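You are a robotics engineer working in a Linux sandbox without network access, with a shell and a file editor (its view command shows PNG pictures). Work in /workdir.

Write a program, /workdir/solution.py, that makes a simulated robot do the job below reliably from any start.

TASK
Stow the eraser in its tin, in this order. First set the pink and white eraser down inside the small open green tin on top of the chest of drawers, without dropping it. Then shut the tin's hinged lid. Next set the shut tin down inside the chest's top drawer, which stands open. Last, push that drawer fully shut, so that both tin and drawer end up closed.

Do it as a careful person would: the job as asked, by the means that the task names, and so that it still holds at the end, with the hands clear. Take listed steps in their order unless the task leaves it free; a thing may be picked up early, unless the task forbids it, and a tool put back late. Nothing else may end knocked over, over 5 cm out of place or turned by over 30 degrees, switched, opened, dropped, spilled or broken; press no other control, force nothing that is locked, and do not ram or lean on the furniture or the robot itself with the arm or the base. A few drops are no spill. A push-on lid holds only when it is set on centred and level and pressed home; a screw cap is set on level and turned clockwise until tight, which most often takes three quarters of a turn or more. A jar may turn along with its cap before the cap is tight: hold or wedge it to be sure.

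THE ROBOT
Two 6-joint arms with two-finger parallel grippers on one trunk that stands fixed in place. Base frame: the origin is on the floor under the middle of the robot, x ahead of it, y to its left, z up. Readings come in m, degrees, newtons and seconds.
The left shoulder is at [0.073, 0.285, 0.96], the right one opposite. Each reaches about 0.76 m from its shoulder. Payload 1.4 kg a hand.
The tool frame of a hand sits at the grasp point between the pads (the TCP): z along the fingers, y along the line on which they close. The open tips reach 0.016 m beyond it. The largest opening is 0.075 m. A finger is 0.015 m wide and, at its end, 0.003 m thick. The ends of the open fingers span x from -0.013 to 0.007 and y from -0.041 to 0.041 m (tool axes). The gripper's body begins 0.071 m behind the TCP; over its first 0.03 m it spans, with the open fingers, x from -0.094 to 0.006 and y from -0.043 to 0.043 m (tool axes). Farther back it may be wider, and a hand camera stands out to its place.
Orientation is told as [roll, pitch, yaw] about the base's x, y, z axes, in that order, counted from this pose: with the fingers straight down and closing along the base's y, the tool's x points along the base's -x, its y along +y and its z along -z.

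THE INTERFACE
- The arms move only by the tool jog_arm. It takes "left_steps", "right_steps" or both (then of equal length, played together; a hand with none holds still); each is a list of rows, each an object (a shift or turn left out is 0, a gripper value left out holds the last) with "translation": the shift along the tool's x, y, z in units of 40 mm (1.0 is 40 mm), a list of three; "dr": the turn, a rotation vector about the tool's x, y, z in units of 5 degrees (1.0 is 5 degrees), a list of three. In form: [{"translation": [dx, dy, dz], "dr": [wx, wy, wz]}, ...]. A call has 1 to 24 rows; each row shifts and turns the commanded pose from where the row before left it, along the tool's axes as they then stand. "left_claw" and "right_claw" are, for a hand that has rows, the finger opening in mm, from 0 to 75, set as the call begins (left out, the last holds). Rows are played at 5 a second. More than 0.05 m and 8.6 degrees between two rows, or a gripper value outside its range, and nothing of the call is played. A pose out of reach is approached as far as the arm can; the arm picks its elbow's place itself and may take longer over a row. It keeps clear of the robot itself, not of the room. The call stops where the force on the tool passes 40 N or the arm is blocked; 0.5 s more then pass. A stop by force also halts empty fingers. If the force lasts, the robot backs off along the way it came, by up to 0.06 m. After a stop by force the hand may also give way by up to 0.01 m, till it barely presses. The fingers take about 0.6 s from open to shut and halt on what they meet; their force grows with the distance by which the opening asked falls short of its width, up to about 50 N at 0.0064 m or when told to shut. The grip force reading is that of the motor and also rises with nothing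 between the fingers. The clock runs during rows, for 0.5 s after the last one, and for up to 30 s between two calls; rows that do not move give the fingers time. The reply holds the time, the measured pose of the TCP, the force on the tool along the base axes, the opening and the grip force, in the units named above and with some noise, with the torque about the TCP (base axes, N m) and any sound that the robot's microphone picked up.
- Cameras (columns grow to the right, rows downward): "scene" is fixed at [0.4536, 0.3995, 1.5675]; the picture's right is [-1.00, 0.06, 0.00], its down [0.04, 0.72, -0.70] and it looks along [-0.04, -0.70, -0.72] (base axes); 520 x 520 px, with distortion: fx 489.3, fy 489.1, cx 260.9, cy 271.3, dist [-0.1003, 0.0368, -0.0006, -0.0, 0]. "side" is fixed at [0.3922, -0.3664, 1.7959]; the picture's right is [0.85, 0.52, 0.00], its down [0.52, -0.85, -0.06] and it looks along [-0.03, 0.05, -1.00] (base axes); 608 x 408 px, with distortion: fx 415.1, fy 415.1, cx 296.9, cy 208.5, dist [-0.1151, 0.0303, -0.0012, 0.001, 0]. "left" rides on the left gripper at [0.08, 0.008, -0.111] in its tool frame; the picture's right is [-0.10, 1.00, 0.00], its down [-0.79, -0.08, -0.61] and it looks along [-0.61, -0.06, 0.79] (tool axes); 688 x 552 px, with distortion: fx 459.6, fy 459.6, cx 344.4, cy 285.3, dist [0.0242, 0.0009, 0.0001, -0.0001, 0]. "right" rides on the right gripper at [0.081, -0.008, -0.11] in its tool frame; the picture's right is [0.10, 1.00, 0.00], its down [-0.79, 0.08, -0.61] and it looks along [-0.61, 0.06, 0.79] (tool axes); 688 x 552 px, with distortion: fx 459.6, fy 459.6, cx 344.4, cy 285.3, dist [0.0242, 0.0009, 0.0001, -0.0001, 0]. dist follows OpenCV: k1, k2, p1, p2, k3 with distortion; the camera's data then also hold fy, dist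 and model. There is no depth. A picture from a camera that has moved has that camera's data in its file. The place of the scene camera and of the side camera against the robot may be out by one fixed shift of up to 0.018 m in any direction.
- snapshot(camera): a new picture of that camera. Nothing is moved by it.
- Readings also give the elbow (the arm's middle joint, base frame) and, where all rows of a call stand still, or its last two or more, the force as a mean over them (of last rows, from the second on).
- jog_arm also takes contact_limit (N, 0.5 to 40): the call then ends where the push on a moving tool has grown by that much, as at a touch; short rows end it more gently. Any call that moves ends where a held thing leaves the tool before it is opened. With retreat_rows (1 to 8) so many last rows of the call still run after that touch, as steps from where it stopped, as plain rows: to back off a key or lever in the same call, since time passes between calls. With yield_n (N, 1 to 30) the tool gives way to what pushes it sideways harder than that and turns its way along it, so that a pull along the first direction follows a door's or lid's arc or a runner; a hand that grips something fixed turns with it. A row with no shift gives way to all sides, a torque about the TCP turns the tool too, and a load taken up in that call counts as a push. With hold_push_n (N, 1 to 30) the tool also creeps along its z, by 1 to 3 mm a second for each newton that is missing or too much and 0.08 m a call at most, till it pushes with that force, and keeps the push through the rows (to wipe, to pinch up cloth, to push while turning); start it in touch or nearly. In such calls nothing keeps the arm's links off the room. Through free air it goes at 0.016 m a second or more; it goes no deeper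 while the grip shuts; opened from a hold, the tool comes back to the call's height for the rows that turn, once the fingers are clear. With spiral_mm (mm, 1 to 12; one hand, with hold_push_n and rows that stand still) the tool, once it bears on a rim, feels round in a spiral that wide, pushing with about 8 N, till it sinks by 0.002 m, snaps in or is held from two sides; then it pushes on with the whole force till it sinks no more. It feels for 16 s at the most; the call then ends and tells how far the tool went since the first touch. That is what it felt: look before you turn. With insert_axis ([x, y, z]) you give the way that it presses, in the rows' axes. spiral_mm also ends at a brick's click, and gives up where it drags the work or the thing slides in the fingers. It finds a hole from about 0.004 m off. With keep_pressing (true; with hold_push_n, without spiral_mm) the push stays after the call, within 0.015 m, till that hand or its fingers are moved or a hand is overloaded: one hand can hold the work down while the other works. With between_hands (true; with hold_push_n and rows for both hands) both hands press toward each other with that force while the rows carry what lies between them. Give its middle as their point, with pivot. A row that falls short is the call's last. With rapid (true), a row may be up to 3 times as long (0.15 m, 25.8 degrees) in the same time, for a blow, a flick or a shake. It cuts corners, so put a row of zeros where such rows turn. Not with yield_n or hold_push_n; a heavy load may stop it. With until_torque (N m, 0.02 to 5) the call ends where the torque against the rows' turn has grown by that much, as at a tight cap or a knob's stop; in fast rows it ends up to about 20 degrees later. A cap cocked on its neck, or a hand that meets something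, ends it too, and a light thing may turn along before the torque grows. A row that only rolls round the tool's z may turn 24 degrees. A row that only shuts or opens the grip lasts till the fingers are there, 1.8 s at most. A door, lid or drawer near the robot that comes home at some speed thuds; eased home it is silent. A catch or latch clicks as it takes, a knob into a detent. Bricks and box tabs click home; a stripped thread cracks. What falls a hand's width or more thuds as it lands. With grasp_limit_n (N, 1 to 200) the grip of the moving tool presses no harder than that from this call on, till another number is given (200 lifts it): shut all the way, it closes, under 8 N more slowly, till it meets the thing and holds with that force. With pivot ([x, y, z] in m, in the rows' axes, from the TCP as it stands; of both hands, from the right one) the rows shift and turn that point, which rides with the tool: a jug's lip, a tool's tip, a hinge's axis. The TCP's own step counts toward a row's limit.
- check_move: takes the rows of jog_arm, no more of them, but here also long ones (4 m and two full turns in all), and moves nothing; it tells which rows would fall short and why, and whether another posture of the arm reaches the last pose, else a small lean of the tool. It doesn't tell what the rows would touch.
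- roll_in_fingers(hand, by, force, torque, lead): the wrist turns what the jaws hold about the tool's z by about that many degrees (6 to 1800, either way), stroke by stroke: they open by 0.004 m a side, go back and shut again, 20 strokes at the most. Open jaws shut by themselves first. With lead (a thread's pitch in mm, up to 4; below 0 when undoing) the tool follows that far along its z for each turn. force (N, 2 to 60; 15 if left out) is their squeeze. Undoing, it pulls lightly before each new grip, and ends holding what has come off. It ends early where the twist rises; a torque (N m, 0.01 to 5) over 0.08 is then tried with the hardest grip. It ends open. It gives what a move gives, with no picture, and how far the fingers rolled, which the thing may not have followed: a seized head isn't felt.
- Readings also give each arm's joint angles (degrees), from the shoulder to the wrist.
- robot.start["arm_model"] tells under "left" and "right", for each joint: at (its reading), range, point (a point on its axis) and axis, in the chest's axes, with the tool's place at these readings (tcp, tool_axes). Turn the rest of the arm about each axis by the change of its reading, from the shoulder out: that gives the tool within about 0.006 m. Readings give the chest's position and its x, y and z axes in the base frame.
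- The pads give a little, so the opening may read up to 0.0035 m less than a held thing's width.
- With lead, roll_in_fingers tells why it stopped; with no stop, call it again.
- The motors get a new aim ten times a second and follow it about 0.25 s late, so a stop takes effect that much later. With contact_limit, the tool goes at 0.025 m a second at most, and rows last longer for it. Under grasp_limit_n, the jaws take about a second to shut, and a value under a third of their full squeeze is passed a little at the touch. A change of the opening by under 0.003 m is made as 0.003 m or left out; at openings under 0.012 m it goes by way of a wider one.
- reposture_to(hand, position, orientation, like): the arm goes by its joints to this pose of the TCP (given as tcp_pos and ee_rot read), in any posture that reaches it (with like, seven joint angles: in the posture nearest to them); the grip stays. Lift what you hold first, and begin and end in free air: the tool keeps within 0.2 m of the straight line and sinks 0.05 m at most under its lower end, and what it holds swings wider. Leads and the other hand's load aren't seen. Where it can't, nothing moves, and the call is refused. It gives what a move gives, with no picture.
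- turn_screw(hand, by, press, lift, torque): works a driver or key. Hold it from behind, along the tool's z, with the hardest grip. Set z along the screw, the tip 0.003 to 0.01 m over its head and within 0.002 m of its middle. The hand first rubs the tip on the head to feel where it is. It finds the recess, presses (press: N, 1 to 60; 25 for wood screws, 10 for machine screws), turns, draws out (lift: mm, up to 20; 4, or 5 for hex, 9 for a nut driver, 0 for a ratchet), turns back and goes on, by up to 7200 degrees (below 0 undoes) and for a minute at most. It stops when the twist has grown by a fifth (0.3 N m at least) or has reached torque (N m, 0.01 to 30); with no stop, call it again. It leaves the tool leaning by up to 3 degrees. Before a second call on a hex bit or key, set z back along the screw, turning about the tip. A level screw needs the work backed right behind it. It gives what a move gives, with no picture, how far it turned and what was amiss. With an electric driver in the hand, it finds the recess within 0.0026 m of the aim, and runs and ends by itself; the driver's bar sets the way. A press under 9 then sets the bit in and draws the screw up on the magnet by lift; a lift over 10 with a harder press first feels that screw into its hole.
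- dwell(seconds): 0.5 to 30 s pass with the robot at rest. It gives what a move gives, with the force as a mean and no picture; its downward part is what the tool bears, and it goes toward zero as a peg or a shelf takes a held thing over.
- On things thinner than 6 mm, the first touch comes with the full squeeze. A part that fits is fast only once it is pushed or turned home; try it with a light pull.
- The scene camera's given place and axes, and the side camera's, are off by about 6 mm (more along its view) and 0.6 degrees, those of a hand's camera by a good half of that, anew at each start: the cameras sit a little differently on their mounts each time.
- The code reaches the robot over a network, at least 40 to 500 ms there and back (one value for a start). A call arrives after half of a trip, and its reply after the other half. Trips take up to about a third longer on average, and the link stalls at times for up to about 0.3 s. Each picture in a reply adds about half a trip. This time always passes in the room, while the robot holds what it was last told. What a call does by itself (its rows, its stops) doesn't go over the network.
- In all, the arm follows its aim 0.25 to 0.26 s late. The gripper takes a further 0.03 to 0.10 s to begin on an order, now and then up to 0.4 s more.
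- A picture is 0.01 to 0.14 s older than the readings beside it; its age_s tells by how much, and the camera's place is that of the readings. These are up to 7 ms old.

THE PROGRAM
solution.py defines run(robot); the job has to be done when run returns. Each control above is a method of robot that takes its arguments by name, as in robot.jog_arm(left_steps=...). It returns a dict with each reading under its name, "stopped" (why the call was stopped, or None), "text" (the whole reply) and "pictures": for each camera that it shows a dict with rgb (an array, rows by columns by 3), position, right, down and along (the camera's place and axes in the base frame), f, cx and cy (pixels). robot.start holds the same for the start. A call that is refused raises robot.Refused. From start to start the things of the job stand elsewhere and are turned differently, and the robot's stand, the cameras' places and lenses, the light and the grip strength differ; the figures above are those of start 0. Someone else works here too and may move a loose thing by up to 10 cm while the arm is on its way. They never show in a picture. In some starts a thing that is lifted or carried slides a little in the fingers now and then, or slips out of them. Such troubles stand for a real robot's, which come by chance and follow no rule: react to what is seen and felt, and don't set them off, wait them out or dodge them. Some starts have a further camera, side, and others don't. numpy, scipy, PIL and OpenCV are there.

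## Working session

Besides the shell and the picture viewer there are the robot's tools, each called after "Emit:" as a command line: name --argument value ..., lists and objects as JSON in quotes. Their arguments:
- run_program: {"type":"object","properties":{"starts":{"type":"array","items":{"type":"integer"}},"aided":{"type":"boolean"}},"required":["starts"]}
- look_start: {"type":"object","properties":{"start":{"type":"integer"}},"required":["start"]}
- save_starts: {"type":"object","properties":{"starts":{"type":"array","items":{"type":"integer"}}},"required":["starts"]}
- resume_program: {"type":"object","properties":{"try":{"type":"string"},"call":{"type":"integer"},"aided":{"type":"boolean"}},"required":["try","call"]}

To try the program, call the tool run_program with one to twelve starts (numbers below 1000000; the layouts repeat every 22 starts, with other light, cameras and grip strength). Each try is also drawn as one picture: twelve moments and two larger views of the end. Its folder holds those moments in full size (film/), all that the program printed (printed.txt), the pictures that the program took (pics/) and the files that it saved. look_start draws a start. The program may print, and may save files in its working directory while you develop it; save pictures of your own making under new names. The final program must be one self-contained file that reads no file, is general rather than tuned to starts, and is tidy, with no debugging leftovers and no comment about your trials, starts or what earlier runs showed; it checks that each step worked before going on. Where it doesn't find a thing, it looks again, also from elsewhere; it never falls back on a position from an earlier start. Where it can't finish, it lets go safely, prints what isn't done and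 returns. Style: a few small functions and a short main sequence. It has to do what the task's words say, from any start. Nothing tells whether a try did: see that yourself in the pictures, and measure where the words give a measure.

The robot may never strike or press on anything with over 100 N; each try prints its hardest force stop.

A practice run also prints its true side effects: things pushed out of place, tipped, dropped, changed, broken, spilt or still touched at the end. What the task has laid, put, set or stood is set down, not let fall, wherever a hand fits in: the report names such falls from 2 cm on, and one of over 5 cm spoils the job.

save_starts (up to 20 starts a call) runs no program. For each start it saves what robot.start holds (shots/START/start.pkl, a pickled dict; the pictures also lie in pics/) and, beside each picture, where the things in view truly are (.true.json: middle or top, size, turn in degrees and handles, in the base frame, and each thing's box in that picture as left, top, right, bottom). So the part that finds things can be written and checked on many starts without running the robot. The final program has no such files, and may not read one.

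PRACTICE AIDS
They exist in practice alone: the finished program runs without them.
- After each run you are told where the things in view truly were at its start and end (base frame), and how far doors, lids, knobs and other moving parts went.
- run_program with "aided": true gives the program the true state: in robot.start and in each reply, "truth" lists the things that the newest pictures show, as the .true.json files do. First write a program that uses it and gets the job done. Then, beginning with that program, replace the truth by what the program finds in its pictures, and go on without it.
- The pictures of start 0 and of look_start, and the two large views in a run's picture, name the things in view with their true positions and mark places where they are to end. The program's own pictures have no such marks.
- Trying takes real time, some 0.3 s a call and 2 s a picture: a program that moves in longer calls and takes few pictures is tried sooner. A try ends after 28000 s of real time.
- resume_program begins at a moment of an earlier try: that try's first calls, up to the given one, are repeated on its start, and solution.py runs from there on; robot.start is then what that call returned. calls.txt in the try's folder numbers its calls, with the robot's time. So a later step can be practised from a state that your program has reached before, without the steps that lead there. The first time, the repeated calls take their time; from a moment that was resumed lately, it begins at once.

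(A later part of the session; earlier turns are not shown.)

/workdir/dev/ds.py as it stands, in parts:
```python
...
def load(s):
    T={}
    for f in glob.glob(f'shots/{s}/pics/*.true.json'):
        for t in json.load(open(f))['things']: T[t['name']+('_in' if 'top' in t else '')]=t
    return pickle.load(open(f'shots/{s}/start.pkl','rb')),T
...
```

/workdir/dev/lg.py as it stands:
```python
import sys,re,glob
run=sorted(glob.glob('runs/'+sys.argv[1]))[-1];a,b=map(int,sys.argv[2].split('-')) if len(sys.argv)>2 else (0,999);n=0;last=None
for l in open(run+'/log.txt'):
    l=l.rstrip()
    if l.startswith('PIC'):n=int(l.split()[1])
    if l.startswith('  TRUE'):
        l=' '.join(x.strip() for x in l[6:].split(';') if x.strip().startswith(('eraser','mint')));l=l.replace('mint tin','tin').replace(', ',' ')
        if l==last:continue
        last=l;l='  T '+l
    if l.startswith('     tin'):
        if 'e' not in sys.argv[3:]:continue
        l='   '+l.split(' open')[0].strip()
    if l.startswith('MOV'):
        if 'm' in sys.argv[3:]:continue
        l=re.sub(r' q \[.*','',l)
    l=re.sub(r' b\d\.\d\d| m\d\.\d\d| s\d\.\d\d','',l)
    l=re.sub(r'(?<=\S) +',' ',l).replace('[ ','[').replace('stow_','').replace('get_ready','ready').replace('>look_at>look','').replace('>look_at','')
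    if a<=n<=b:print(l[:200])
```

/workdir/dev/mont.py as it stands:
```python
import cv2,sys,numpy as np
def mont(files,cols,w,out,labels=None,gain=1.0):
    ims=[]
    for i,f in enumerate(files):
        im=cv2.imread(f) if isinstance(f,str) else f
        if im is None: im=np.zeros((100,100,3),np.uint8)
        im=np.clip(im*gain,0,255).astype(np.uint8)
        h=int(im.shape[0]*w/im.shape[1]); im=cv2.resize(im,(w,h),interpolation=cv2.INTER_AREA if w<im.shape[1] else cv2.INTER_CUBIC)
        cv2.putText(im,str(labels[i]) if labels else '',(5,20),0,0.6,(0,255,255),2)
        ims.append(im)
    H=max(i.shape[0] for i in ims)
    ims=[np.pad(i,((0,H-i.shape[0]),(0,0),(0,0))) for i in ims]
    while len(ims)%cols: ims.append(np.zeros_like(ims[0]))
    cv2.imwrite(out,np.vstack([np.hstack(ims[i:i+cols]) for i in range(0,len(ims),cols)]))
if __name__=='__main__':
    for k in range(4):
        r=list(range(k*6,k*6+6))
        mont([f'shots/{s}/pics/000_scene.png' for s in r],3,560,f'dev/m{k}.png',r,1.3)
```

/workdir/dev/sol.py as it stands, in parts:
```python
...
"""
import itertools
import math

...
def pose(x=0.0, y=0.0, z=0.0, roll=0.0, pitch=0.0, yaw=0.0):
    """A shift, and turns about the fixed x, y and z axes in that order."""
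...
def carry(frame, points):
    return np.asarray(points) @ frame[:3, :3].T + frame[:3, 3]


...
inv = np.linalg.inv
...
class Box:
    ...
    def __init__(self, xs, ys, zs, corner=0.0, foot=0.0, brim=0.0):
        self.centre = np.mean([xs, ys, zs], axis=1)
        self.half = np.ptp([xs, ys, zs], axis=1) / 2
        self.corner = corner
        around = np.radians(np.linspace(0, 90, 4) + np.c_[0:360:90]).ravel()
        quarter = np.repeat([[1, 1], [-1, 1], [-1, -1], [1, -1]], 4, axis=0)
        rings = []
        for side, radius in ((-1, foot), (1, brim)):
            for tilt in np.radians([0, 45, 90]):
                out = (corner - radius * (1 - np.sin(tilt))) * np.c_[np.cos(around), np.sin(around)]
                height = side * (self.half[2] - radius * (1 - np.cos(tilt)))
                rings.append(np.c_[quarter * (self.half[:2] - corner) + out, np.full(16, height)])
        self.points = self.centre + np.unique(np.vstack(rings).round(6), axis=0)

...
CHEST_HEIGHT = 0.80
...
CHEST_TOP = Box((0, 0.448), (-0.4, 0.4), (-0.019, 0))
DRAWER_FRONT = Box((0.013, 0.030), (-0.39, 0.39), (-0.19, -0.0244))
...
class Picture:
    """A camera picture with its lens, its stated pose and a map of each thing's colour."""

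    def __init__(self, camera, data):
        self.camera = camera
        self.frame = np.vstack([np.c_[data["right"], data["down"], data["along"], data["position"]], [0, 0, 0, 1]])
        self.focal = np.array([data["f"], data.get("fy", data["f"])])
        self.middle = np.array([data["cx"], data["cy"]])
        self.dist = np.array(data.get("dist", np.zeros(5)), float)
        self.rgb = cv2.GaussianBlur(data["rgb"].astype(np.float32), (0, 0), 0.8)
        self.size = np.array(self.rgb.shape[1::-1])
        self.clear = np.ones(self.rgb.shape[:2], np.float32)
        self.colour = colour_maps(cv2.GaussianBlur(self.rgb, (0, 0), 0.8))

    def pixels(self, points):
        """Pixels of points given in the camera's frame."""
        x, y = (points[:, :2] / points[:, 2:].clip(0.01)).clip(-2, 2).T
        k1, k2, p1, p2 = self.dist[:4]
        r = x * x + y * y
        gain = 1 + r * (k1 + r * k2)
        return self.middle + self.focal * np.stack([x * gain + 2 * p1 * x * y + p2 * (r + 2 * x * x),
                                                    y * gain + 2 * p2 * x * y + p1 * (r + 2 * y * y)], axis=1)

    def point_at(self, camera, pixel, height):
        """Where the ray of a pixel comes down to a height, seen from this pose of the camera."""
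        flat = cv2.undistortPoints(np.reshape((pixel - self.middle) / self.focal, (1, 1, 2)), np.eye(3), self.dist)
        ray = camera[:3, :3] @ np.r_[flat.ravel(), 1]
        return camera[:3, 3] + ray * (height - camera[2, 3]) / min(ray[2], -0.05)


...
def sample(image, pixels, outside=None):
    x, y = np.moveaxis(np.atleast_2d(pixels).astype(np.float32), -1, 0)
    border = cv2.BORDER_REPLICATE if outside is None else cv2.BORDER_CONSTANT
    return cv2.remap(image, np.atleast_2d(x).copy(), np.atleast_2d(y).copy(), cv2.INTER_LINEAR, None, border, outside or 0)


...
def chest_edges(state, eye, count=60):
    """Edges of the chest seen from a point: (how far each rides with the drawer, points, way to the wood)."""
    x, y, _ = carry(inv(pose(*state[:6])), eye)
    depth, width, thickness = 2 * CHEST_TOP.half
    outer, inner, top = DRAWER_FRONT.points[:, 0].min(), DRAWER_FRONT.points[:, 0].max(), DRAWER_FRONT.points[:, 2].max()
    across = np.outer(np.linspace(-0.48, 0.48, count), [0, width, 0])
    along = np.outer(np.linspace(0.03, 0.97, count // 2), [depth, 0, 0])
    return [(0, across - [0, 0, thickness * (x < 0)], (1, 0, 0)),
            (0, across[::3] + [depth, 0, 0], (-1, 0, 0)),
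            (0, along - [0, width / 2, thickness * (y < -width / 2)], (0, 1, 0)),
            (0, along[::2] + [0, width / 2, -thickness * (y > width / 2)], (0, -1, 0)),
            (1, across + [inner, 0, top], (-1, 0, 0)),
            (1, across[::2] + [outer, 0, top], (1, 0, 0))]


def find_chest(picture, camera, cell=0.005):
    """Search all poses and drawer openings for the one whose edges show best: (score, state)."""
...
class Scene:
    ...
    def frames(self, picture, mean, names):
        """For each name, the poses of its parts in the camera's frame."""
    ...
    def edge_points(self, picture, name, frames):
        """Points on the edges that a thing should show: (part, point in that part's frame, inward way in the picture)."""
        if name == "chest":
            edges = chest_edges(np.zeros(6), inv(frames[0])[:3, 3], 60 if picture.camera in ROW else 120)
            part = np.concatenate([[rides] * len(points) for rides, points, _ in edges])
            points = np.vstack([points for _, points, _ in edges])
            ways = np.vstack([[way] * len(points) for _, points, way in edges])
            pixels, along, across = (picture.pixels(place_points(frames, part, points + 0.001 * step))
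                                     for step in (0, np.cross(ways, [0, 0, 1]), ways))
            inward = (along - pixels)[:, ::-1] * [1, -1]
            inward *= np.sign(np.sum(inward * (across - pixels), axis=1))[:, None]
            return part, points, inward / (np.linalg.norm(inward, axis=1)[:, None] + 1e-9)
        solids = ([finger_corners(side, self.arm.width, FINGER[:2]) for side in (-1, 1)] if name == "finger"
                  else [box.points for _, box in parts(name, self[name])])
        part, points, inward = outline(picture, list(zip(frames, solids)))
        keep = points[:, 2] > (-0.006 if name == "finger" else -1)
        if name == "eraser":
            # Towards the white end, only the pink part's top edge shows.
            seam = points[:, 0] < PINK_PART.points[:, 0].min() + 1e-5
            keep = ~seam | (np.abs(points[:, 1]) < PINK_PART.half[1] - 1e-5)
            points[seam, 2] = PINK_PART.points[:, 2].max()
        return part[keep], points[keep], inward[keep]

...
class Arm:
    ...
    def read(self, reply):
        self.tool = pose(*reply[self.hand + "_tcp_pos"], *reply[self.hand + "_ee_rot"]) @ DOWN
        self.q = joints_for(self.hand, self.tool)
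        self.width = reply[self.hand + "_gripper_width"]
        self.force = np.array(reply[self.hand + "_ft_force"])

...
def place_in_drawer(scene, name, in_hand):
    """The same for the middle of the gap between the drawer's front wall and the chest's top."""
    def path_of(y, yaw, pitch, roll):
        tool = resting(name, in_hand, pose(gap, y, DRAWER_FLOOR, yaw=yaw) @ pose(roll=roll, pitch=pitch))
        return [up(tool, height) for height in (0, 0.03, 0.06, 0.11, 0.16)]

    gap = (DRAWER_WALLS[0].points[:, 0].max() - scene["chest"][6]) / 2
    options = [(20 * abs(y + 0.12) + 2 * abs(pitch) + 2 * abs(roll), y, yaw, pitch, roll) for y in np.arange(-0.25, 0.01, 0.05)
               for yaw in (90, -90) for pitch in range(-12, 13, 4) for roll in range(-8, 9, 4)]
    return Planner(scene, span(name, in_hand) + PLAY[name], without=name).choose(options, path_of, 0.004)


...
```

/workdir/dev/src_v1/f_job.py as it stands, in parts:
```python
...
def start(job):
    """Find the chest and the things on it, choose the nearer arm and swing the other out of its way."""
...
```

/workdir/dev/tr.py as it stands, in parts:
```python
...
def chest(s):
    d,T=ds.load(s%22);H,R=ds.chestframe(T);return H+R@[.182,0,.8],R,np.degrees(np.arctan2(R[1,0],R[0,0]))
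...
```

View /workdir/dev/m0.png

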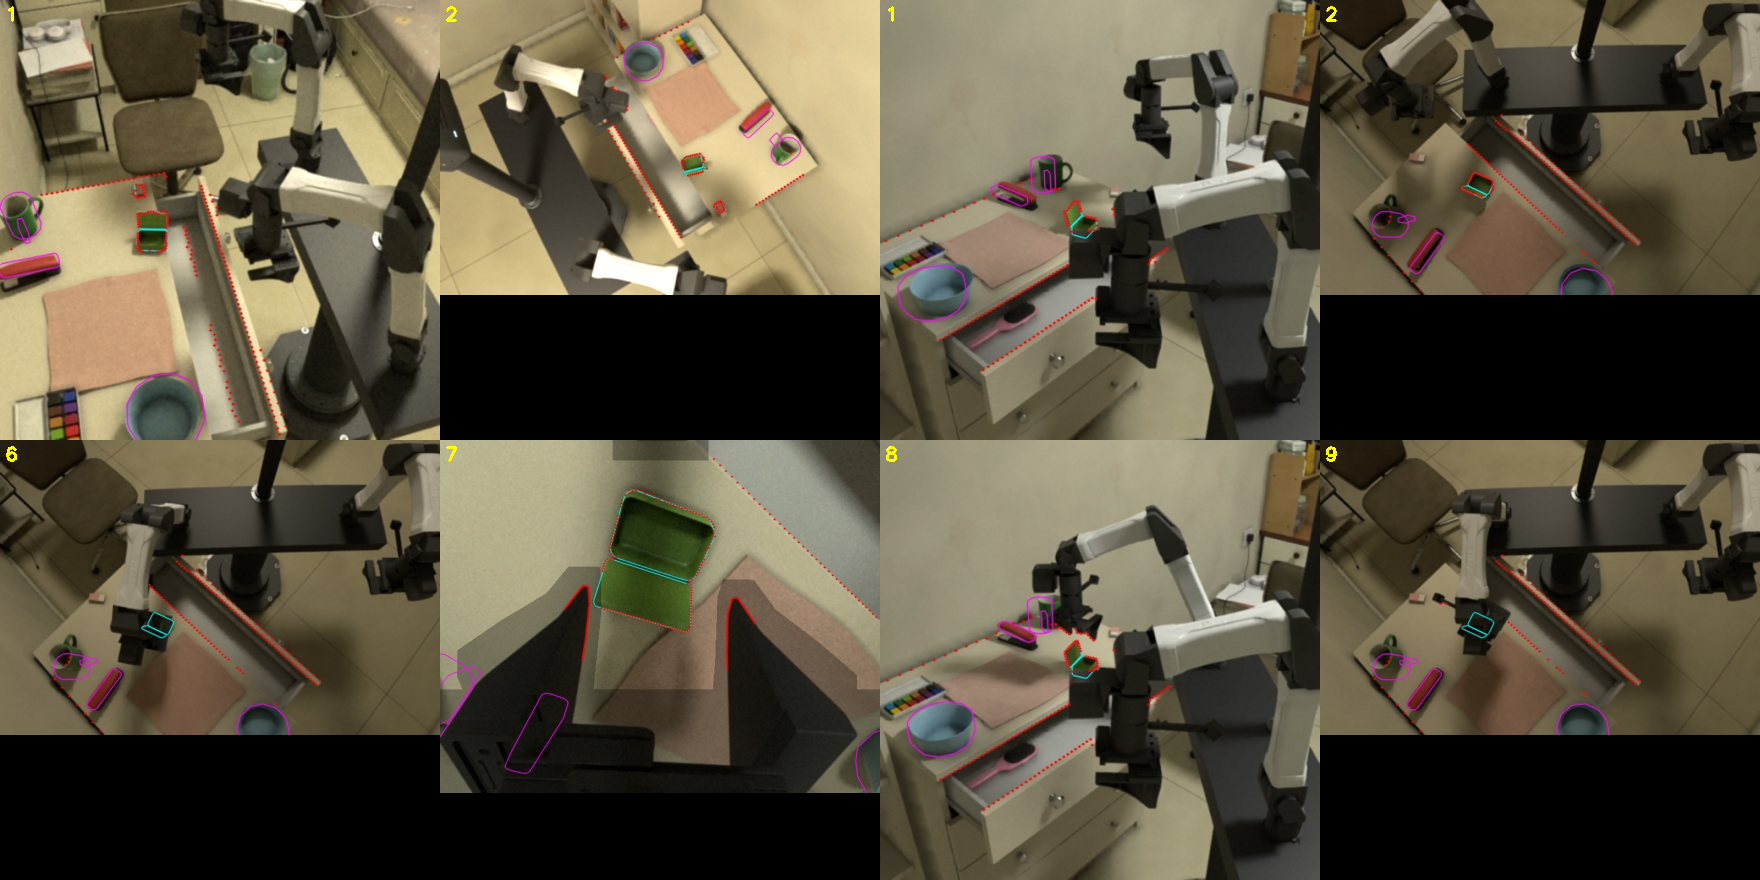

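Emit:
save_starts --starts '[141,147,40,41,42,43,44,45,46,47,48,49,50,51,52,53,54,55,56,57]'

```text
shots/141: start.pkl, pics/000_scene.true.json, pics/000_right.true.json, pics/000_left.true.json, pics/000_side.true.json
shots/147: start.pkl, pics/000_scene.true.json, pics/000_right.true.json, pics/000_left.true.json, pics/000_side.true.json
shots/40: start.pkl, pics/000_scene.true.json, pics/000_right.true.json, pics/000_left.true.json, pics/000_side.true.json
shots/41: start.pkl, pics/000_scene.true.json, pics/000_right.true.json, pics/000_left.true.json, pics/000_side.true.json
shots/42: start.pkl, pics/000_scene.true.json, pics/000_right.true.json, pics/000_left.true.json, pics/000_side.true.json
shots/43: start.pkl, pics/000_scene.true.json, pics/000_right.true.json, pics/000_left.true.json, pics/000_side.true.json
shots/44: start.pkl, pics/000_scene.true.json, pics/000_right.true.json, pics/000_left.true.json, pics/000_side.true.json
shots/45: start.pkl, pics/000_scene.true.json, pics/000_right.true.json, pics/000_left.true.json, pics/000_side.true.json
shots/46: start.pkl, pics/000_scene.true.json, pics/000_right.true.json, pics/000_left.true.json, pics/000_side.true.json
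shots/47: start.pkl, pics/000_scene.true.json, pics/000_right.true.json, pics/000_left.true.json, pics/000_side.true.json
shots/48: start.pkl, pics/000_scene.true.json, pics/000_right.true.json, pics/000_left.true.json, pics/000_side.true.json
shots/49: start.pkl, pics/000_scene.true.json, pics/000_right.true.json, pics/000_left.true.json, pics/000_side.true.json
shots/50: start.pkl, pics/000_scene.true.json, pics/000_right.true.json, pics/000_left.true.json, pics/000_side.true.json
shots/51: start.pkl, pics/000_scene.true.json, pics/000_right.true.json, pics/000_left.true.json, pics/000_side.true.json
shots/52: start.pkl, pics/000_scene.true.json, pics/000_right.true.json, pics/000_left.true.json, pics/000_side.true.json
shots/53: start.pkl, pics/000_scene.true.json, pics/000_right.true.json, pics/000_left.true.json, pics/000_side.true.json
shots/54: start.pkl, pics/000_scene.true.json, pics/000_right.true.json, pics/000_left.true.json, pics/000_side.true.json
shots/55: start.pkl, pics/000_scene.true.json, pics/000_right.true.json, pics/000_left.true.json, pics/000_side.true.json
shots/56: start.pkl, pics/000_scene.true.json, pics/000_right.true.json, pics/000_left.true.json, pics/000_side.true.json
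shots/57: start.pkl, pics/000_scene.true.json, pics/000_right.true.json, pics/000_left.true.json, pics/000_side.true.json
```

```bash
cd /workdir; cat dev/t_fixed.py dev/ds.py dev/tr.py; ls shots | wc -l; df -h . | tail -1
```

```text
import sys,time; sys.path.insert(0,'dev')
import ds,dbg; from sol import *
np.set_printoptions(precision=3,suppress=True);o=[]
for s in range(int(sys.argv[1]),int(sys.argv[2])):
    d,T=ds.load(s);H,R=ds.chestframe(T);org=H+R@[.182,0,0];yaw=np.degrees(np.arctan2(R[1,0],R[0,0]));out=f'{s:2d} '
    for c in('scene','side'):
        p=Picture(c,d['pictures'][c]);sc,st=find_chest(p,p.frame);S=Scene();S.reset('chest',st,[.02,.03,0,0,0,2,.02]);t=time.time();S.update(p)
        C=inv(S.frame('chest'));f=lambda n:S[n][:2]
        out+=f'{c} open {S["chest"][6]:.3f} '
        for n,k in(('tin','mint tin'),('eraser','eraser')):
            if n in S.known and k in T:
                e=(f(n)-((T[k]['centre']-org)@R)[:2])*1e3;out+=f'{n[0]} {S.scores[n]:.2f} {e[0]:3.0f} {e[1]:3.0f} {wrap(S[n][5]+yaw-T[k]["yaw"]):4.0f} '
            else: out+=f'{n[0]} {S.scores[n]:.2f} ------------ '
        out+=f'lid {S["tin"][6]:3.0f} w {abs(getattr(S,"lead",0)):.2f} '+' '.join(f'{S.scores[n]:.2f}' for n in('mug','stapler','bowl'))+' | '
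        cv2.imwrite(f'/tmp/f_{c}_{s}.png',dbg.draw(S,p,2))
    print(out,flush=True)
import sys,pickle,json,glob; sys.path.insert(0,'dev')
from mont import mont
from base import *
def load(s):
    T={}
    for f in glob.glob(f'shots/{s}/pics/*.true.json'):
        for t in json.load(open(f))['things']: T[t['name']+('_in' if 'top' in t else '')]=t
    return pickle.load(open(f'shots/{s}/start.pkl','rb')),T
def chestframe(T):
    ax=np.array(T['top chest drawer']['axis']);H=np.mean(T['top chest drawer']['handles'],0);H[2]=0
    yaw=np.round(np.degrees(np.arctan2(-ax[1],-ax[0])));return H,Rz(yaw)
def project(p,X):
    d=np.asarray(X)-p['position'];z=d@p['along'];x=d@p['right']/z;y=d@p['down']/z
    k1,k2,p1,p2,k3=p['dist'];r=x*x+y*y;g=1+r*(k1+r*k2)
    return np.stack([p['cx']+p['f']*(x*g+2*p1*x*y+p2*(r+2*x*x)),p['cy']+p['fy']*(y*g+p1*(r+2*y*y)+2*p2*x*y)],-1)
import sys,pickle,glob,re; sys.path.insert(0,'dev')
import ds, numpy as np
np.set_printoptions(precision=1,suppress=True,linewidth=200)
def chest(s):
    d,T=ds.load(s%22);H,R=ds.chestframe(T);return H+R@[.182,0,.8],R,np.degrees(np.arctan2(R[1,0],R[0,0]))
def truths(run):
    s=int(run.rstrip('/').split('start')[-1]);org,R,yaw=chest(s);out=[]
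    for n,k,r in pickle.load(open(run+'/rec.pkl','rb')):
        if n=='snapshot' and 'truth' in r:
            tr=r['truth'];tr=tr.get('things',tr) if isinstance(tr,dict) else tr
            out.append((k['camera'],{t['name']:np.r_[(np.array(t['centre'])-org)@R*1e3,t.get('yaw',0)-yaw] for t in tr if 'centre' in t and 'top' not in t}))
    return out
if __name__=='__main__':
  for run in sorted(glob.glob('runs/'+sys.argv[1])):
    t=[o['mint tin'] for c,o in truths(run) if 'mint tin' in o]
    L=[l for l in open(run+'/log.txt')]
    e=[l.split(' er ')[0] for l in L if l.startswith('     tin')]
    print(run,t[-1],e[-1].strip(),[re.search(r'c\d+/\d+',l).group() for l in L if l.startswith('PIC') and 'stow_tin>look' in l])
60
/dev/vda        252G  9.0G   73G  11% /
```

Emit:
save_starts --starts '[58,59,60,61,62,63,64,65,66,67,68,69,70,71,72,73,74,75,76,77]'

```text
shots/58: start.pkl, pics/000_scene.true.json, pics/000_right.true.json, pics/000_left.true.json, pics/000_side.true.json
shots/59: start.pkl, pics/000_scene.true.json, pics/000_right.true.json, pics/000_left.true.json, pics/000_side.true.json
shots/60: start.pkl, pics/000_scene.true.json, pics/000_right.true.json, pics/000_left.true.json, pics/000_side.true.json
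shots/61: start.pkl, pics/000_scene.true.json, pics/000_right.true.json, pics/000_left.true.json, pics/000_side.true.json
shots/62: start.pkl, pics/000_scene.true.json, pics/000_right.true.json, pics/000_left.true.json, pics/000_side.true.json
shots/63: start.pkl, pics/000_scene.true.json, pics/000_right.true.json, pics/000_left.true.json, pics/000_side.true.json
shots/64: start.pkl, pics/000_scene.true.json, pics/000_right.true.json, pics/000_left.true.json, pics/000_side.true.json
shots/65: start.pkl, pics/000_scene.true.json, pics/000_right.true.json, pics/000_left.true.json, pics/000_side.true.json
shots/66: start.pkl, pics/000_scene.true.json, pics/000_right.true.json, pics/000_left.true.json, pics/000_side.true.json
shots/67: start.pkl, pics/000_scene.true.json, pics/000_right.true.json, pics/000_left.true.json, pics/000_side.true.json
shots/68: start.pkl, pics/000_scene.true.json, pics/000_right.true.json, pics/000_left.true.json, pics/000_side.true.json
shots/69: start.pkl, pics/000_scene.true.json, pics/000_right.true.json, pics/000_left.true.json, pics/000_side.true.json
shots/70: start.pkl, pics/000_scene.true.json, pics/000_right.true.json, pics/000_left.true.json, pics/000_side.true.json
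shots/71: start.pkl, pics/000_scene.true.json, pics/000_right.true.json, pics/000_left.true.json, pics/000_side.true.json
shots/72: start.pkl, pics/000_scene.true.json, pics/000_right.true.json, pics/000_left.true.json, pics/000_side.true.json
shots/73: start.pkl, pics/000_scene.true.json, pics/000_right.true.json, pics/000_left.true.json, pics/000_side.true.json
shots/74: start.pkl, pics/000_scene.true.json, pics/000_right.true.json, pics/000_left.true.json, pics/000_side.true.json
shots/75: start.pkl, pics/000_scene.true.json, pics/000_right.true.json, pics/000_left.true.json, pics/000_side.true.json
shots/76: start.pkl, pics/000_scene.true.json, pics/000_right.true.json, pics/000_left.true.json, pics/000_side.true.json
shots/77: start.pkl, pics/000_scene.true.json, pics/000_right.true.json, pics/000_left.true.json, pics/000_side.true.json
```

Emit:
save_starts --starts '[78,79,80,81,82,83,84,85,86,87,88,89,90,91,92,93,94,95,96,97]'

```text
shots/78: start.pkl, pics/000_scene.true.json, pics/000_right.true.json, pics/000_left.true.json, pics/000_side.true.json
shots/79: start.pkl, pics/000_scene.true.json, pics/000_right.true.json, pics/000_left.true.json, pics/000_side.true.json
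shots/80: start.pkl, pics/000_scene.true.json, pics/000_right.true.json, pics/000_left.true.json, pics/000_side.true.json
shots/81: start.pkl, pics/000_scene.true.json, pics/000_right.true.json, pics/000_left.true.json, pics/000_side.true.json
shots/82: start.pkl, pics/000_scene.true.json, pics/000_right.true.json, pics/000_left.true.json, pics/000_side.true.json
shots/83: start.pkl, pics/000_scene.true.json, pics/000_right.true.json, pics/000_left.true.json, pics/000_side.true.json
shots/84: start.pkl, pics/000_scene.true.json, pics/000_right.true.json, pics/000_left.true.json, pics/000_side.true.json
shots/85: start.pkl, pics/000_scene.true.json, pics/000_right.true.json, pics/000_left.true.json, pics/000_side.true.json
shots/86: start.pkl, pics/000_scene.true.json, pics/000_right.true.json, pics/000_left.true.json, pics/000_side.true.json
shots/87: start.pkl, pics/000_scene.true.json, pics/000_right.true.json, pics/000_left.true.json, pics/000_side.true.json
shots/88: start.pkl, pics/000_scene.true.json, pics/000_right.true.json, pics/000_left.true.json, pics/000_side.true.json
shots/89: start.pkl, pics/000_scene.true.json, pics/000_right.true.json, pics/000_left.true.json, pics/000_side.true.json
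shots/90: start.pkl, pics/000_scene.true.json, pics/000_right.true.json, pics/000_left.true.json, pics/000_side.true.json
shots/91: start.pkl, pics/000_scene.true.json, pics/000_right.true.json, pics/000_left.true.json, pics/000_side.true.json
shots/92: start.pkl, pics/000_scene.true.json, pics/000_right.true.json, pics/000_left.true.json, pics/000_side.true.json
shots/93: start.pkl, pics/000_scene.true.json, pics/000_right.true.json, pics/000_left.true.json, pics/000_side.true.json
shots/94: start.pkl, pics/000_scene.true.json, pics/000_right.true.json, pics/000_left.true.json, pics/000_side.true.json
shots/95: start.pkl, pics/000_scene.true.json, pics/000_right.true.json, pics/000_left.true.json, pics/000_side.true.json
shots/96: start.pkl, pics/000_scene.true.json, pics/000_right.true.json, pics/000_left.true.json, pics/000_side.true.json
shots/97: start.pkl, pics/000_scene.true.json, pics/000_right.true.json, pics/000_left.true.json, pics/000_side.true.json
```

Emit:
save_starts --starts '[98,99,100,101,102,103,104,105,106,107,108,109,110,111,112,113,114,115,116,117]'

```text
shots/98: start.pkl, pics/000_scene.true.json, pics/000_right.true.json, pics/000_left.true.json, pics/000_side.true.json
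shots/99: start.pkl, pics/000_scene.true.json, pics/000_right.true.json, pics/000_left.true.json, pics/000_side.true.json
shots/100: start.pkl, pics/000_scene.true.json, pics/000_right.true.json, pics/000_left.true.json, pics/000_side.true.json
shots/101: start.pkl, pics/000_scene.true.json, pics/000_right.true.json, pics/000_left.true.json, pics/000_side.true.json
shots/102: start.pkl, pics/000_scene.true.json, pics/000_right.true.json, pics/000_left.true.json, pics/000_side.true.json
shots/103: start.pkl, pics/000_scene.true.json, pics/000_right.true.json, pics/000_left.true.json, pics/000_side.true.json
shots/104: start.pkl, pics/000_scene.true.json, pics/000_right.true.json, pics/000_left.true.json, pics/000_side.true.json
shots/105: start.pkl, pics/000_scene.true.json, pics/000_right.true.json, pics/000_left.true.json, pics/000_side.true.json
shots/106: start.pkl, pics/000_scene.true.json, pics/000_right.true.json, pics/000_left.true.json, pics/000_side.true.json
shots/107: start.pkl, pics/000_scene.true.json, pics/000_right.true.json, pics/000_left.true.json, pics/000_side.true.json
shots/108: start.pkl, pics/000_scene.true.json, pics/000_right.true.json, pics/000_left.true.json, pics/000_side.true.json
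shots/109: start.pkl, pics/000_scene.true.json, pics/000_right.true.json, pics/000_left.true.json, pics/000_side.true.json
shots/110: start.pkl, pics/000_scene.true.json, pics/000_right.true.json, pics/000_left.true.json, pics/000_side.true.json
shots/111: start.pkl, pics/000_scene.true.json, pics/000_right.true.json, pics/000_left.true.json, pics/000_side.true.json
shots/112: start.pkl, pics/000_scene.true.json, pics/000_right.true.json, pics/000_left.true.json, pics/000_side.true.json
shots/113: start.pkl, pics/000_scene.true.json, pics/000_right.true.json, pics/000_left.true.json, pics/000_side.true.json
shots/114: start.pkl, pics/000_scene.true.json, pics/000_right.true.json, pics/000_left.true.json, pics/000_side.true.json
shots/115: start.pkl, pics/000_scene.true.json, pics/000_right.true.json, pics/000_left.true.json, pics/000_side.true.json
shots/116: start.pkl, pics/000_scene.true.json, pics/000_right.true.json, pics/000_left.true.json, pics/000_side.true.json
shots/117: start.pkl, pics/000_scene.true.json, pics/000_right.true.json, pics/000_left.true.json, pics/000_side.true.json
```

Emit:
save_starts --starts '[118,119,120,121,122,123,124,125,126,127,128,129,130,131,132,133,134,135,136,137]'

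```text
shots/118: start.pkl, pics/000_scene.true.json, pics/000_right.true.json, pics/000_left.true.json, pics/000_side.true.json
shots/119: start.pkl, pics/000_scene.true.json, pics/000_right.true.json, pics/000_left.true.json, pics/000_side.true.json
shots/120: start.pkl, pics/000_scene.true.json, pics/000_right.true.json, pics/000_left.true.json, pics/000_side.true.json
shots/121: start.pkl, pics/000_scene.true.json, pics/000_right.true.json, pics/000_left.true.json, pics/000_side.true.json
shots/122: start.pkl, pics/000_scene.true.json, pics/000_right.true.json, pics/000_left.true.json, pics/000_side.true.json
shots/123: start.pkl, pics/000_scene.true.json, pics/000_right.true.json, pics/000_left.true.json, pics/000_side.true.json
shots/124: start.pkl, pics/000_scene.true.json, pics/000_right.true.json, pics/000_left.true.json, pics/000_side.true.json
shots/125: start.pkl, pics/000_scene.true.json, pics/000_right.true.json, pics/000_left.true.json, pics/000_side.true.json
shots/126: start.pkl, pics/000_scene.true.json, pics/000_right.true.json, pics/000_left.true.json, pics/000_side.true.json
shots/127: start.pkl, pics/000_scene.true.json, pics/000_right.true.json, pics/000_left.true.json, pics/000_side.true.json
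shots/128: start.pkl, pics/000_scene.true.json, pics/000_right.true.json, pics/000_left.true.json, pics/000_side.true.json
shots/129: start.pkl, pics/000_scene.true.json, pics/000_right.true.json, pics/000_left.true.json, pics/000_side.true.json
shots/130: start.pkl, pics/000_scene.true.json, pics/000_right.true.json, pics/000_left.true.json, pics/000_side.true.json
shots/131: start.pkl, pics/000_scene.true.json, pics/000_right.true.json, pics/000_left.true.json, pics/000_side.true.json
shots/132: start.pkl, pics/000_scene.true.json, pics/000_right.true.json, pics/000_left.true.json, pics/000_side.true.json
shots/133: start.pkl, pics/000_scene.true.json, pics/000_right.true.json, pics/000_left.true.json, pics/000_side.true.json
shots/134: start.pkl, pics/000_scene.true.json, pics/000_right.true.json, pics/000_left.true.json, pics/000_side.true.json
shots/135: start.pkl, pics/000_scene.true.json, pics/000_right.true.json, pics/000_left.true.json, pics/000_side.true.json
shots/136: start.pkl, pics/000_scene.true.json, pics/000_right.true.json, pics/000_left.true.json, pics/000_side.true.json
shots/137: start.pkl, pics/000_scene.true.json, pics/000_right.true.json, pics/000_left.true.json, pics/000_side.true.json
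```

```bash
cd /workdir; export OMP_NUM_THREADS=1 OPENBLAS_NUM_THREADS=1; cat > dev/t_chest.py <<'E'
import sys,time,os,pickle; sys.path.insert(0,'dev')
from tr import *
from sol import *
from multiprocessing import Pool
def one(s):
    d=pickle.load(open(f'shots/{s}/start.pkl','rb'));org,R,yaw=chest(s);o=[]
    for c in('scene','side'):
        if c not in d['pictures']:continue
        p=Picture(c,d['pictures'][c]);t=time.time();sc,st=find_chest(p,p.frame);e=(st[:3]-org)@R*1e3
        o.append((s,c,sc,e[0],e[1],st[5]-yaw,st[6]*1e3-170,time.time()-t))
    return o
if __name__=='__main__':
    S=sorted(map(int,os.listdir('shots')))
    with Pool(2) as P:R=sum(P.map(one,S),[])
    print(len(S),'starts; with side',sum(r[1]=='side' for r in R),'time',np.mean([r[7] for r in R]))
    for c in('scene','side'):
        A=np.array([r[2:7] for r in R if r[1]==c]);print(c,'score',np.percentile(A[:,0],[0,5,50]),'err90',np.percentile(abs(A[:,1:]),90,axis=0))
    for r in R:
        if abs(r[3])>35 or abs(r[4])>35 or abs(r[5])>3 or abs(r[6])>15:print(r[0],r[0]%22,r[1],np.array(r[2:7]))
E
time python dev/t_chest.py
```

```text
140 starts; with side 140 time 1.626349939618792
scene score [ 86.1 102.9 126.2] err90 [22.1 28.6  1.   5. ]
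side score [ 96.9 113.4 135.5] err90 [15.2 17.4  0.   0. ]
2 2 side [129.7  13.5 -49.1   1.    0. ]
19 19 scene [128.6  28.4 -42.8   0.    5. ]
38 16 scene [115.7 -14.1  42.1   0.    0. ]
46 2 scene [107.4  -4.2  74.6   1.    0. ]
63 19 side [125.3 -10.5 -74.6   0.    0. ]
69 3 scene [127.4  39.    2.5   1.    5. ]
82 16 scene [119.2  -3.5 102.2   0.    0. ]
90 2 side [120.5 -21.8  42.8   1.    0. ]
91 3 scene [124.5  -7.   55.5   0.    0. ]
110 0 scene [111.3 -10.5  45.6   0.    0. ]
114 4 scene [105.3  35.1  -7.8   1.    5. ]
132 0 scene [117.8  17.8  73.9   0.    5. ]
141 9 scene [ 86.1   0.1  77.4   0.  -10. ]
147 15 scene [117.9 -48.   35.    0.  -55. ]
real	3m59.389s
user	7m32.692s
sys	0m6.976s
```

```bash
cd /workdir; export OMP_NUM_THREADS=1 OPENBLAS_NUM_THREADS=1; python - <<'E'
import sys; sys.path.insert(0,'dev')
from tr import *
print(sorted({(round(chest(s)[2]),*np.round(chest(s)[0][:2],2).tolist()) for s in range(22)}))
E
grep -n "chest_edges" src/*.py; python dev/lg.py 012_start132 1-200 m | grep -v "^  T" | cut -c1-110 | awk 'NR>8 && NR<40'; grep -B3 -A3 "STOP" runs/012_start130/log.txt | grep -E "^MOV" | cut -c1-230
```

```text
[(-45, 0.39, -0.3), (-45, 0.47, -0.37), (-45, 0.47, -0.3), (-45, 0.47, -0.22), (-45, 0.54, -0.37), (-45, 0.54, -0.3), (-45, 0.54, -0.22), (-45, 0.54, -0.15), (0, 0.49, -0.03), (45, 0.51, 0.18), (45, 0.58, 0.11)]
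src/b_vision.py:64:def chest_edges(state, eye, count=60):
src/b_vision.py:97:        for rides, points, way in chest_edges([0.45, 0, CHEST_HEIGHT, 0, 0, yaw], camera[:3, 3]):
src/d_scene.py:162:            edges = chest_edges(np.zeros(6), inv(frames[0])[:3, 3], 60 if picture.camera in ROW else 120)
PIC 9 side ready>find>survey 0.4s seen ct steady ct 0 t7/7 c121/145 b-0.77 e0.00 s-0.61 t-0.79
PIC 10 scene ready>find>survey 0.3s seen c steady c 0 c84/93 b-0.74 e0.00 s-0.67 t0.00
PIC 11 side ready>find>survey 0.4s seen ct steady ct 0 t7/7 c120/138 b-0.77 e0.00 s-0.66 t-0.79
PIC 12 right ready>find 0.2s seen steady [] e0.00 t-0.90
PIC 13 scene ready>find>survey 0.2s seen c steady c 0 c83/92 b-0.74 e0.00 s-0.67 t0.00
PIC 14 side ready>find>survey 0.5s seen ct steady ct 1 t7/7 c122/139 b-0.76 e0.00 s-0.64 t-0.79
PIC 15 scene ready>find>survey 0.2s seen c steady c 0 c83/93 b-0.73 e0.00 s-0.70 t0.00
PIC 16 side ready>find>survey 0.4s seen ct steady ct 1 t7/7 c121/127 b-0.77 e0.00 s-0.91 t-0.75
PIC 17 right ready>find 0.3s seen steady [] e0.81 t-0.70
PIC 18 scene ready>find>survey 0.2s seen c steady c 0 c84/94 b-0.73 e0.00 s-0.70 t0.00
PIC 19 side ready>find>survey 0.5s seen ct steady c 17 t9/12 c116/123 b-0.76 e0.00 s-0.91 t-0.75
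PIC 20 scene ready>find>survey 0.3s seen c steady c 0 c84/95 b-0.73 e0.00 s-0.66 t0.00
PIC 21 side ready>find>survey 0.4s seen ct steady ct 2 t12/13 c121/136 b-0.77 e0.00 s-0.88 t-0.77
PIC 22 right ready>find 0.3s seen steady [] e0.00 t-0.91
PIC 23 scene ready>find>survey 0.3s seen c steady c 0 c85/94 b-0.73 e0.00 s-0.66 t0.00
PIC 24 side ready>find>survey 0.5s seen ct steady ct 2 t12/13 c119/134 b-0.76 e0.00 s-0.87 t-0.77
PIC 25 scene ready>find>survey 0.4s seen c steady c 0 c85/94 b-0.73 e0.00 s-0.70 t0.00
PIC 26 side ready>find>survey 0.5s seen c steady c 0 c119/130 b-0.77 e0.00 s-0.91 t-0.76
PIC 27 scene ready>find>survey 0.3s seen c steady c 0 c84/93 b-0.73 e0.00 s-0.70 t0.00
PIC 28 side ready>find>survey 0.4s seen ct steady ct 1 t13/13 c119/130 b-0.77 e0.00 s-0.91 t-0.76
PIC 29 right ready>find 0.3s seen e steady 7 c6/15 e70/73 e0.91 t0.00
PIC 30 scene ready>find>survey 0.3s seen c steady c 0 c85/94 b-0.73 e0.00 s-0.70 t0.00
PIC 31 side ready>find>survey 0.4s seen ct steady ct 1 t17/17 c121/131 b-0.77 e0.00 s-0.91 t-0.75
PIC 32 scene ready>find>survey 0.5s seen c steady c 0 c85/95 b-0.73 e0.00 s-0.68 t0.00
PIC 33 side ready>find>survey 1.1s seen c steady c 0 c119/138 b-0.77 e0.00 s-0.86 t0.00
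PIC 34 scene ready>find>survey 0.6s seen c steady c 0 c85/94 b-0.74 e0.00 s-0.68 t0.00
PIC 35 side ready>find>survey 0.4s seen c steady c 0 c118/136 b-0.77 e0.00 s-0.86 t0.00
PIC 36 scene ready>find>survey 0.3s seen c steady c 0 c86/95 b-0.74 e0.00 s-0.68 t0.00
PIC 37 side ready>find>survey 0.4s seen c steady c 0 c119/140 b-0.77 e0.00 s-0.86 t0.00
PIC 38 right ready>find 0.4s seen t steady 25 t145/156 c8/16 e0.00 t-0.91
PIC 39 scene ready>find>survey 0.4s seen c steady c 0 c87/97 b-0.73 e0.00 s-0.68 t0.00
MOV shut_lid t72 STOP at [  41.6 -183.7  113.6] [  2.9   0.4 -86.2] err [-5.8 -0.8 -6. ] F [7.  1.2 1.4] w 0.0 q [-38.  32.  78.  64.   1.  95.] b [-0.1  0.9 -1.   1.6 -0.1  0. ]
```

```bash
cd /workdir; export OMP_NUM_THREADS=1 OPENBLAS_NUM_THREADS=1; python - <<'E'
p='src/b_vision.py';s=open(p).read()
old=s[s.index('def chest_edges('):]
new='''def chest_edges(eye, count):
    """Edges of the shut chest seen from a point in its frame: (1 if on the drawer else 0, points, way to the wood)."""
    depth, width, thickness = 2 * CHEST_TOP.half
    (outer, _, _), (inner, _, top) = DRAWER_FRONT.low, DRAWER_FRONT.high
    across = np.outer(np.linspace(-0.48, 0.48, count), [0, width, 0])
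    along = np.outer(np.linspace(0.03, 0.97, count // 2), [depth, 0, 0])
    return [(0, across - [0, 0, thickness * (eye[0] < 0)], (1, 0, 0)),
            (0, across[::3] + [depth, 0, 0], (-1, 0, 0)),
            (0, along - [0, width / 2, thickness * (eye[1] < -width / 2)], (0, 1, 0)),
            (0, along + [0, width / 2, -thickness * (eye[1] > width / 2)], (0, -1, 0)),
            (1, across + [inner, 0, top], (-1, 0, 0)),
            (1, across[::2] + [outer, 0, top], (1, 0, 0))]


# The chest is sought on a ground plan: its cell size, its cells a side, the rim kept round the search, and its middle.
CELL, PLAN, RIM, PLAN_MIDDLE = 0.005, 440, 120, np.array([0.45, 0.0, CHEST_HEIGHT])


def wood_slope(picture, height):
    """How steeply the picture turns to wood along x and y of the ground plan, at this height above the chest's top."""
    points = PLAN_MIDDLE + np.c_[CELL * (np.mgrid[:PLAN, :PLAN].reshape(2, -1).T - PLAN / 2), np.full(PLAN ** 2, height)]
    pixels = picture.pixels(carry(inv(picture.place), points)).reshape(PLAN, PLAN, 2)
    wood = cv2.GaussianBlur(sample(picture.colour["chest"], pixels), (0, 0), 0.8)
    return np.array(np.gradient(wood)) * sample(picture.clear, pixels, 0)


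def edge_votes(pictures, turn, slope):
    """For each place of a chest turned like this, how well its top's and its shut drawer's edges show."""
    size = PLAN - 2 * RIM
    votes = np.zeros((2, size, size), np.float32)
    for picture in pictures:
        for part, points, way in chest_edges(carry(turn.T, picture.place[:3, 3] - PLAN_MIDDLE), 60):
            dx, dy = slope(picture, points[0, 2])
            x, y, _ = map(float, carry(turn, way))
            edge = np.tanh(15 * (x * dx + y * dy - np.abs(y * dx - x * dy)).clip(0))
            for i, j in np.rint(carry(turn, points)[:, :2] / CELL).astype(int) + RIM:
                votes[part] += edge[i:i + size, j:j + size]
    return votes


def find_chest(pictures):
    """The chest's pose and its drawer's opening at which the most of its edges show in these pictures."""
    slope, best, state = functools.lru_cache(None)(wood_slope), 0, None
    for yaw in range(-75, 76):
        turn = pose(yaw=yaw)
        top, drawer = edge_votes(pictures, turn, slope)
        for opening in np.arange(0.1, 0.28, CELL):
            total = top + np.roll(drawer, np.rint(opening * turn[:2, 0] / CELL).astype(int), axis=(0, 1))
            _, score, _, (j, i) = cv2.minMaxLoc(total)
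            if score > best:
                place = PLAN_MIDDLE + CELL * np.array([i + RIM - PLAN / 2, j + RIM - PLAN / 2, 0])
                best, state = score, np.r_[place, 0, 0, yaw, opening]
    find_chest.score = best
    return state
'''
s=s.replace(old,new)
s=s.replace('''        self.focal = np.array([data["f"]''','''        self.place = self.frame
        self.focal = np.array([data["f"]''')
s=s.replace('"""A camera picture with its lens, its stated pose and a map of each thing\'s colour."""','"""A picture with its lens, its camera\'s stated frame and believed place, and a map of each thing\'s colour."""')
open(p,'w').write(s)
p='src/a_geom.py';s=open(p).read()
s=s.replace("import itertools\n","import functools\nimport itertools\n")
s=s.replace('''        self.centre = np.mean([xs, ys, zs], axis=1)
        self.half = np.ptp([xs, ys, zs], axis=1) / 2
''','''        self.low, self.high = np.transpose([xs, ys, zs])
        self.centre, self.half = (self.high + self.low) / 2, (self.high - self.low) / 2
''')
open(p,'w').write(s)
p='src/d_scene.py';s=open(p).read()
s=s.replace("chest_edges(np.zeros(6), inv(frames[0])[:3, 3], 60","chest_edges(inv(frames[0])[:3, 3], 60")
s=s.replace("PINK_PART.points[:, 0].min()","PINK_PART.low[0]").replace("PINK_PART.points[:, 2].max()","PINK_PART.high[2]")
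open(p,'w').write(s)
p='src/f_plans.py';s=open(p).read()
s=s.replace("DRAWER_WALLS[0].points[:, 0].max()","DRAWER_WALLS[0].high[0]").replace("DRAWER_FRONT.points[:, 0].min()","DRAWER_FRONT.low[0]")
open(p,'w').write(s)
E
dev/mk.sh; cat > dev/t_chest.py <<'E'
import sys,time,os,pickle; sys.path.insert(0,'dev')
from tr import *
from sol import *
from multiprocessing import Pool
def one(s):
    d=pickle.load(open(f'shots/{s}/start.pkl','rb'));org,R,yaw=chest(s);o=[]
    for c in sys.argv[1].split(','):
        P=[Picture(k,d['pictures'][k]) for k in c.split('+')];t=time.time();st=find_chest(P);e=(st[:3]-org)@R*1e3
        o.append((s,c,find_chest.score,e[0],e[1],st[5]-yaw,st[6]*1e3-170,time.time()-t))
    return o
if __name__=='__main__':
    S=sorted(map(int,os.listdir('shots')))
    with Pool(2) as P:R=sum(P.map(one,S),[])
    print('time',np.mean([r[7] for r in R]))
    for c in sys.argv[1].split(','):
        A=np.array([r[2:7] for r in R if r[1]==c]);print(c,'score',np.percentile(A[:,0],[0,5,50]),'err90',np.percentile(abs(A[:,1:]),90,axis=0))
    for r in R:
        if abs(r[3])>35 or abs(r[4])>35 or abs(r[5])>3 or abs(r[6])>15:print(r[0],r[0]%22,r[1],np.array(r[2:7]))
E
time timeout 570 python dev/t_chest.py scene+side
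```

```text
time 4.122170816149031
scene+side score [158.7 174.3 253.9] err90 [17. 15.  1.  5.]
32 10 scene+side [158.7 -13.    0.    0.  -30. ]
50 6 scene+side [182.2  13.2   0.    0.   20. ]
68 2 scene+side [161.3  20.6  -6.7  -1.   25. ]
100 12 scene+side [165.   -4.5  10.6   0.   15. ]
108 20 scene+side [158.8   9.3  -3.2   0.   15. ]
real	5m3.435s
user	9m25.794s
sys	0m11.680s
```

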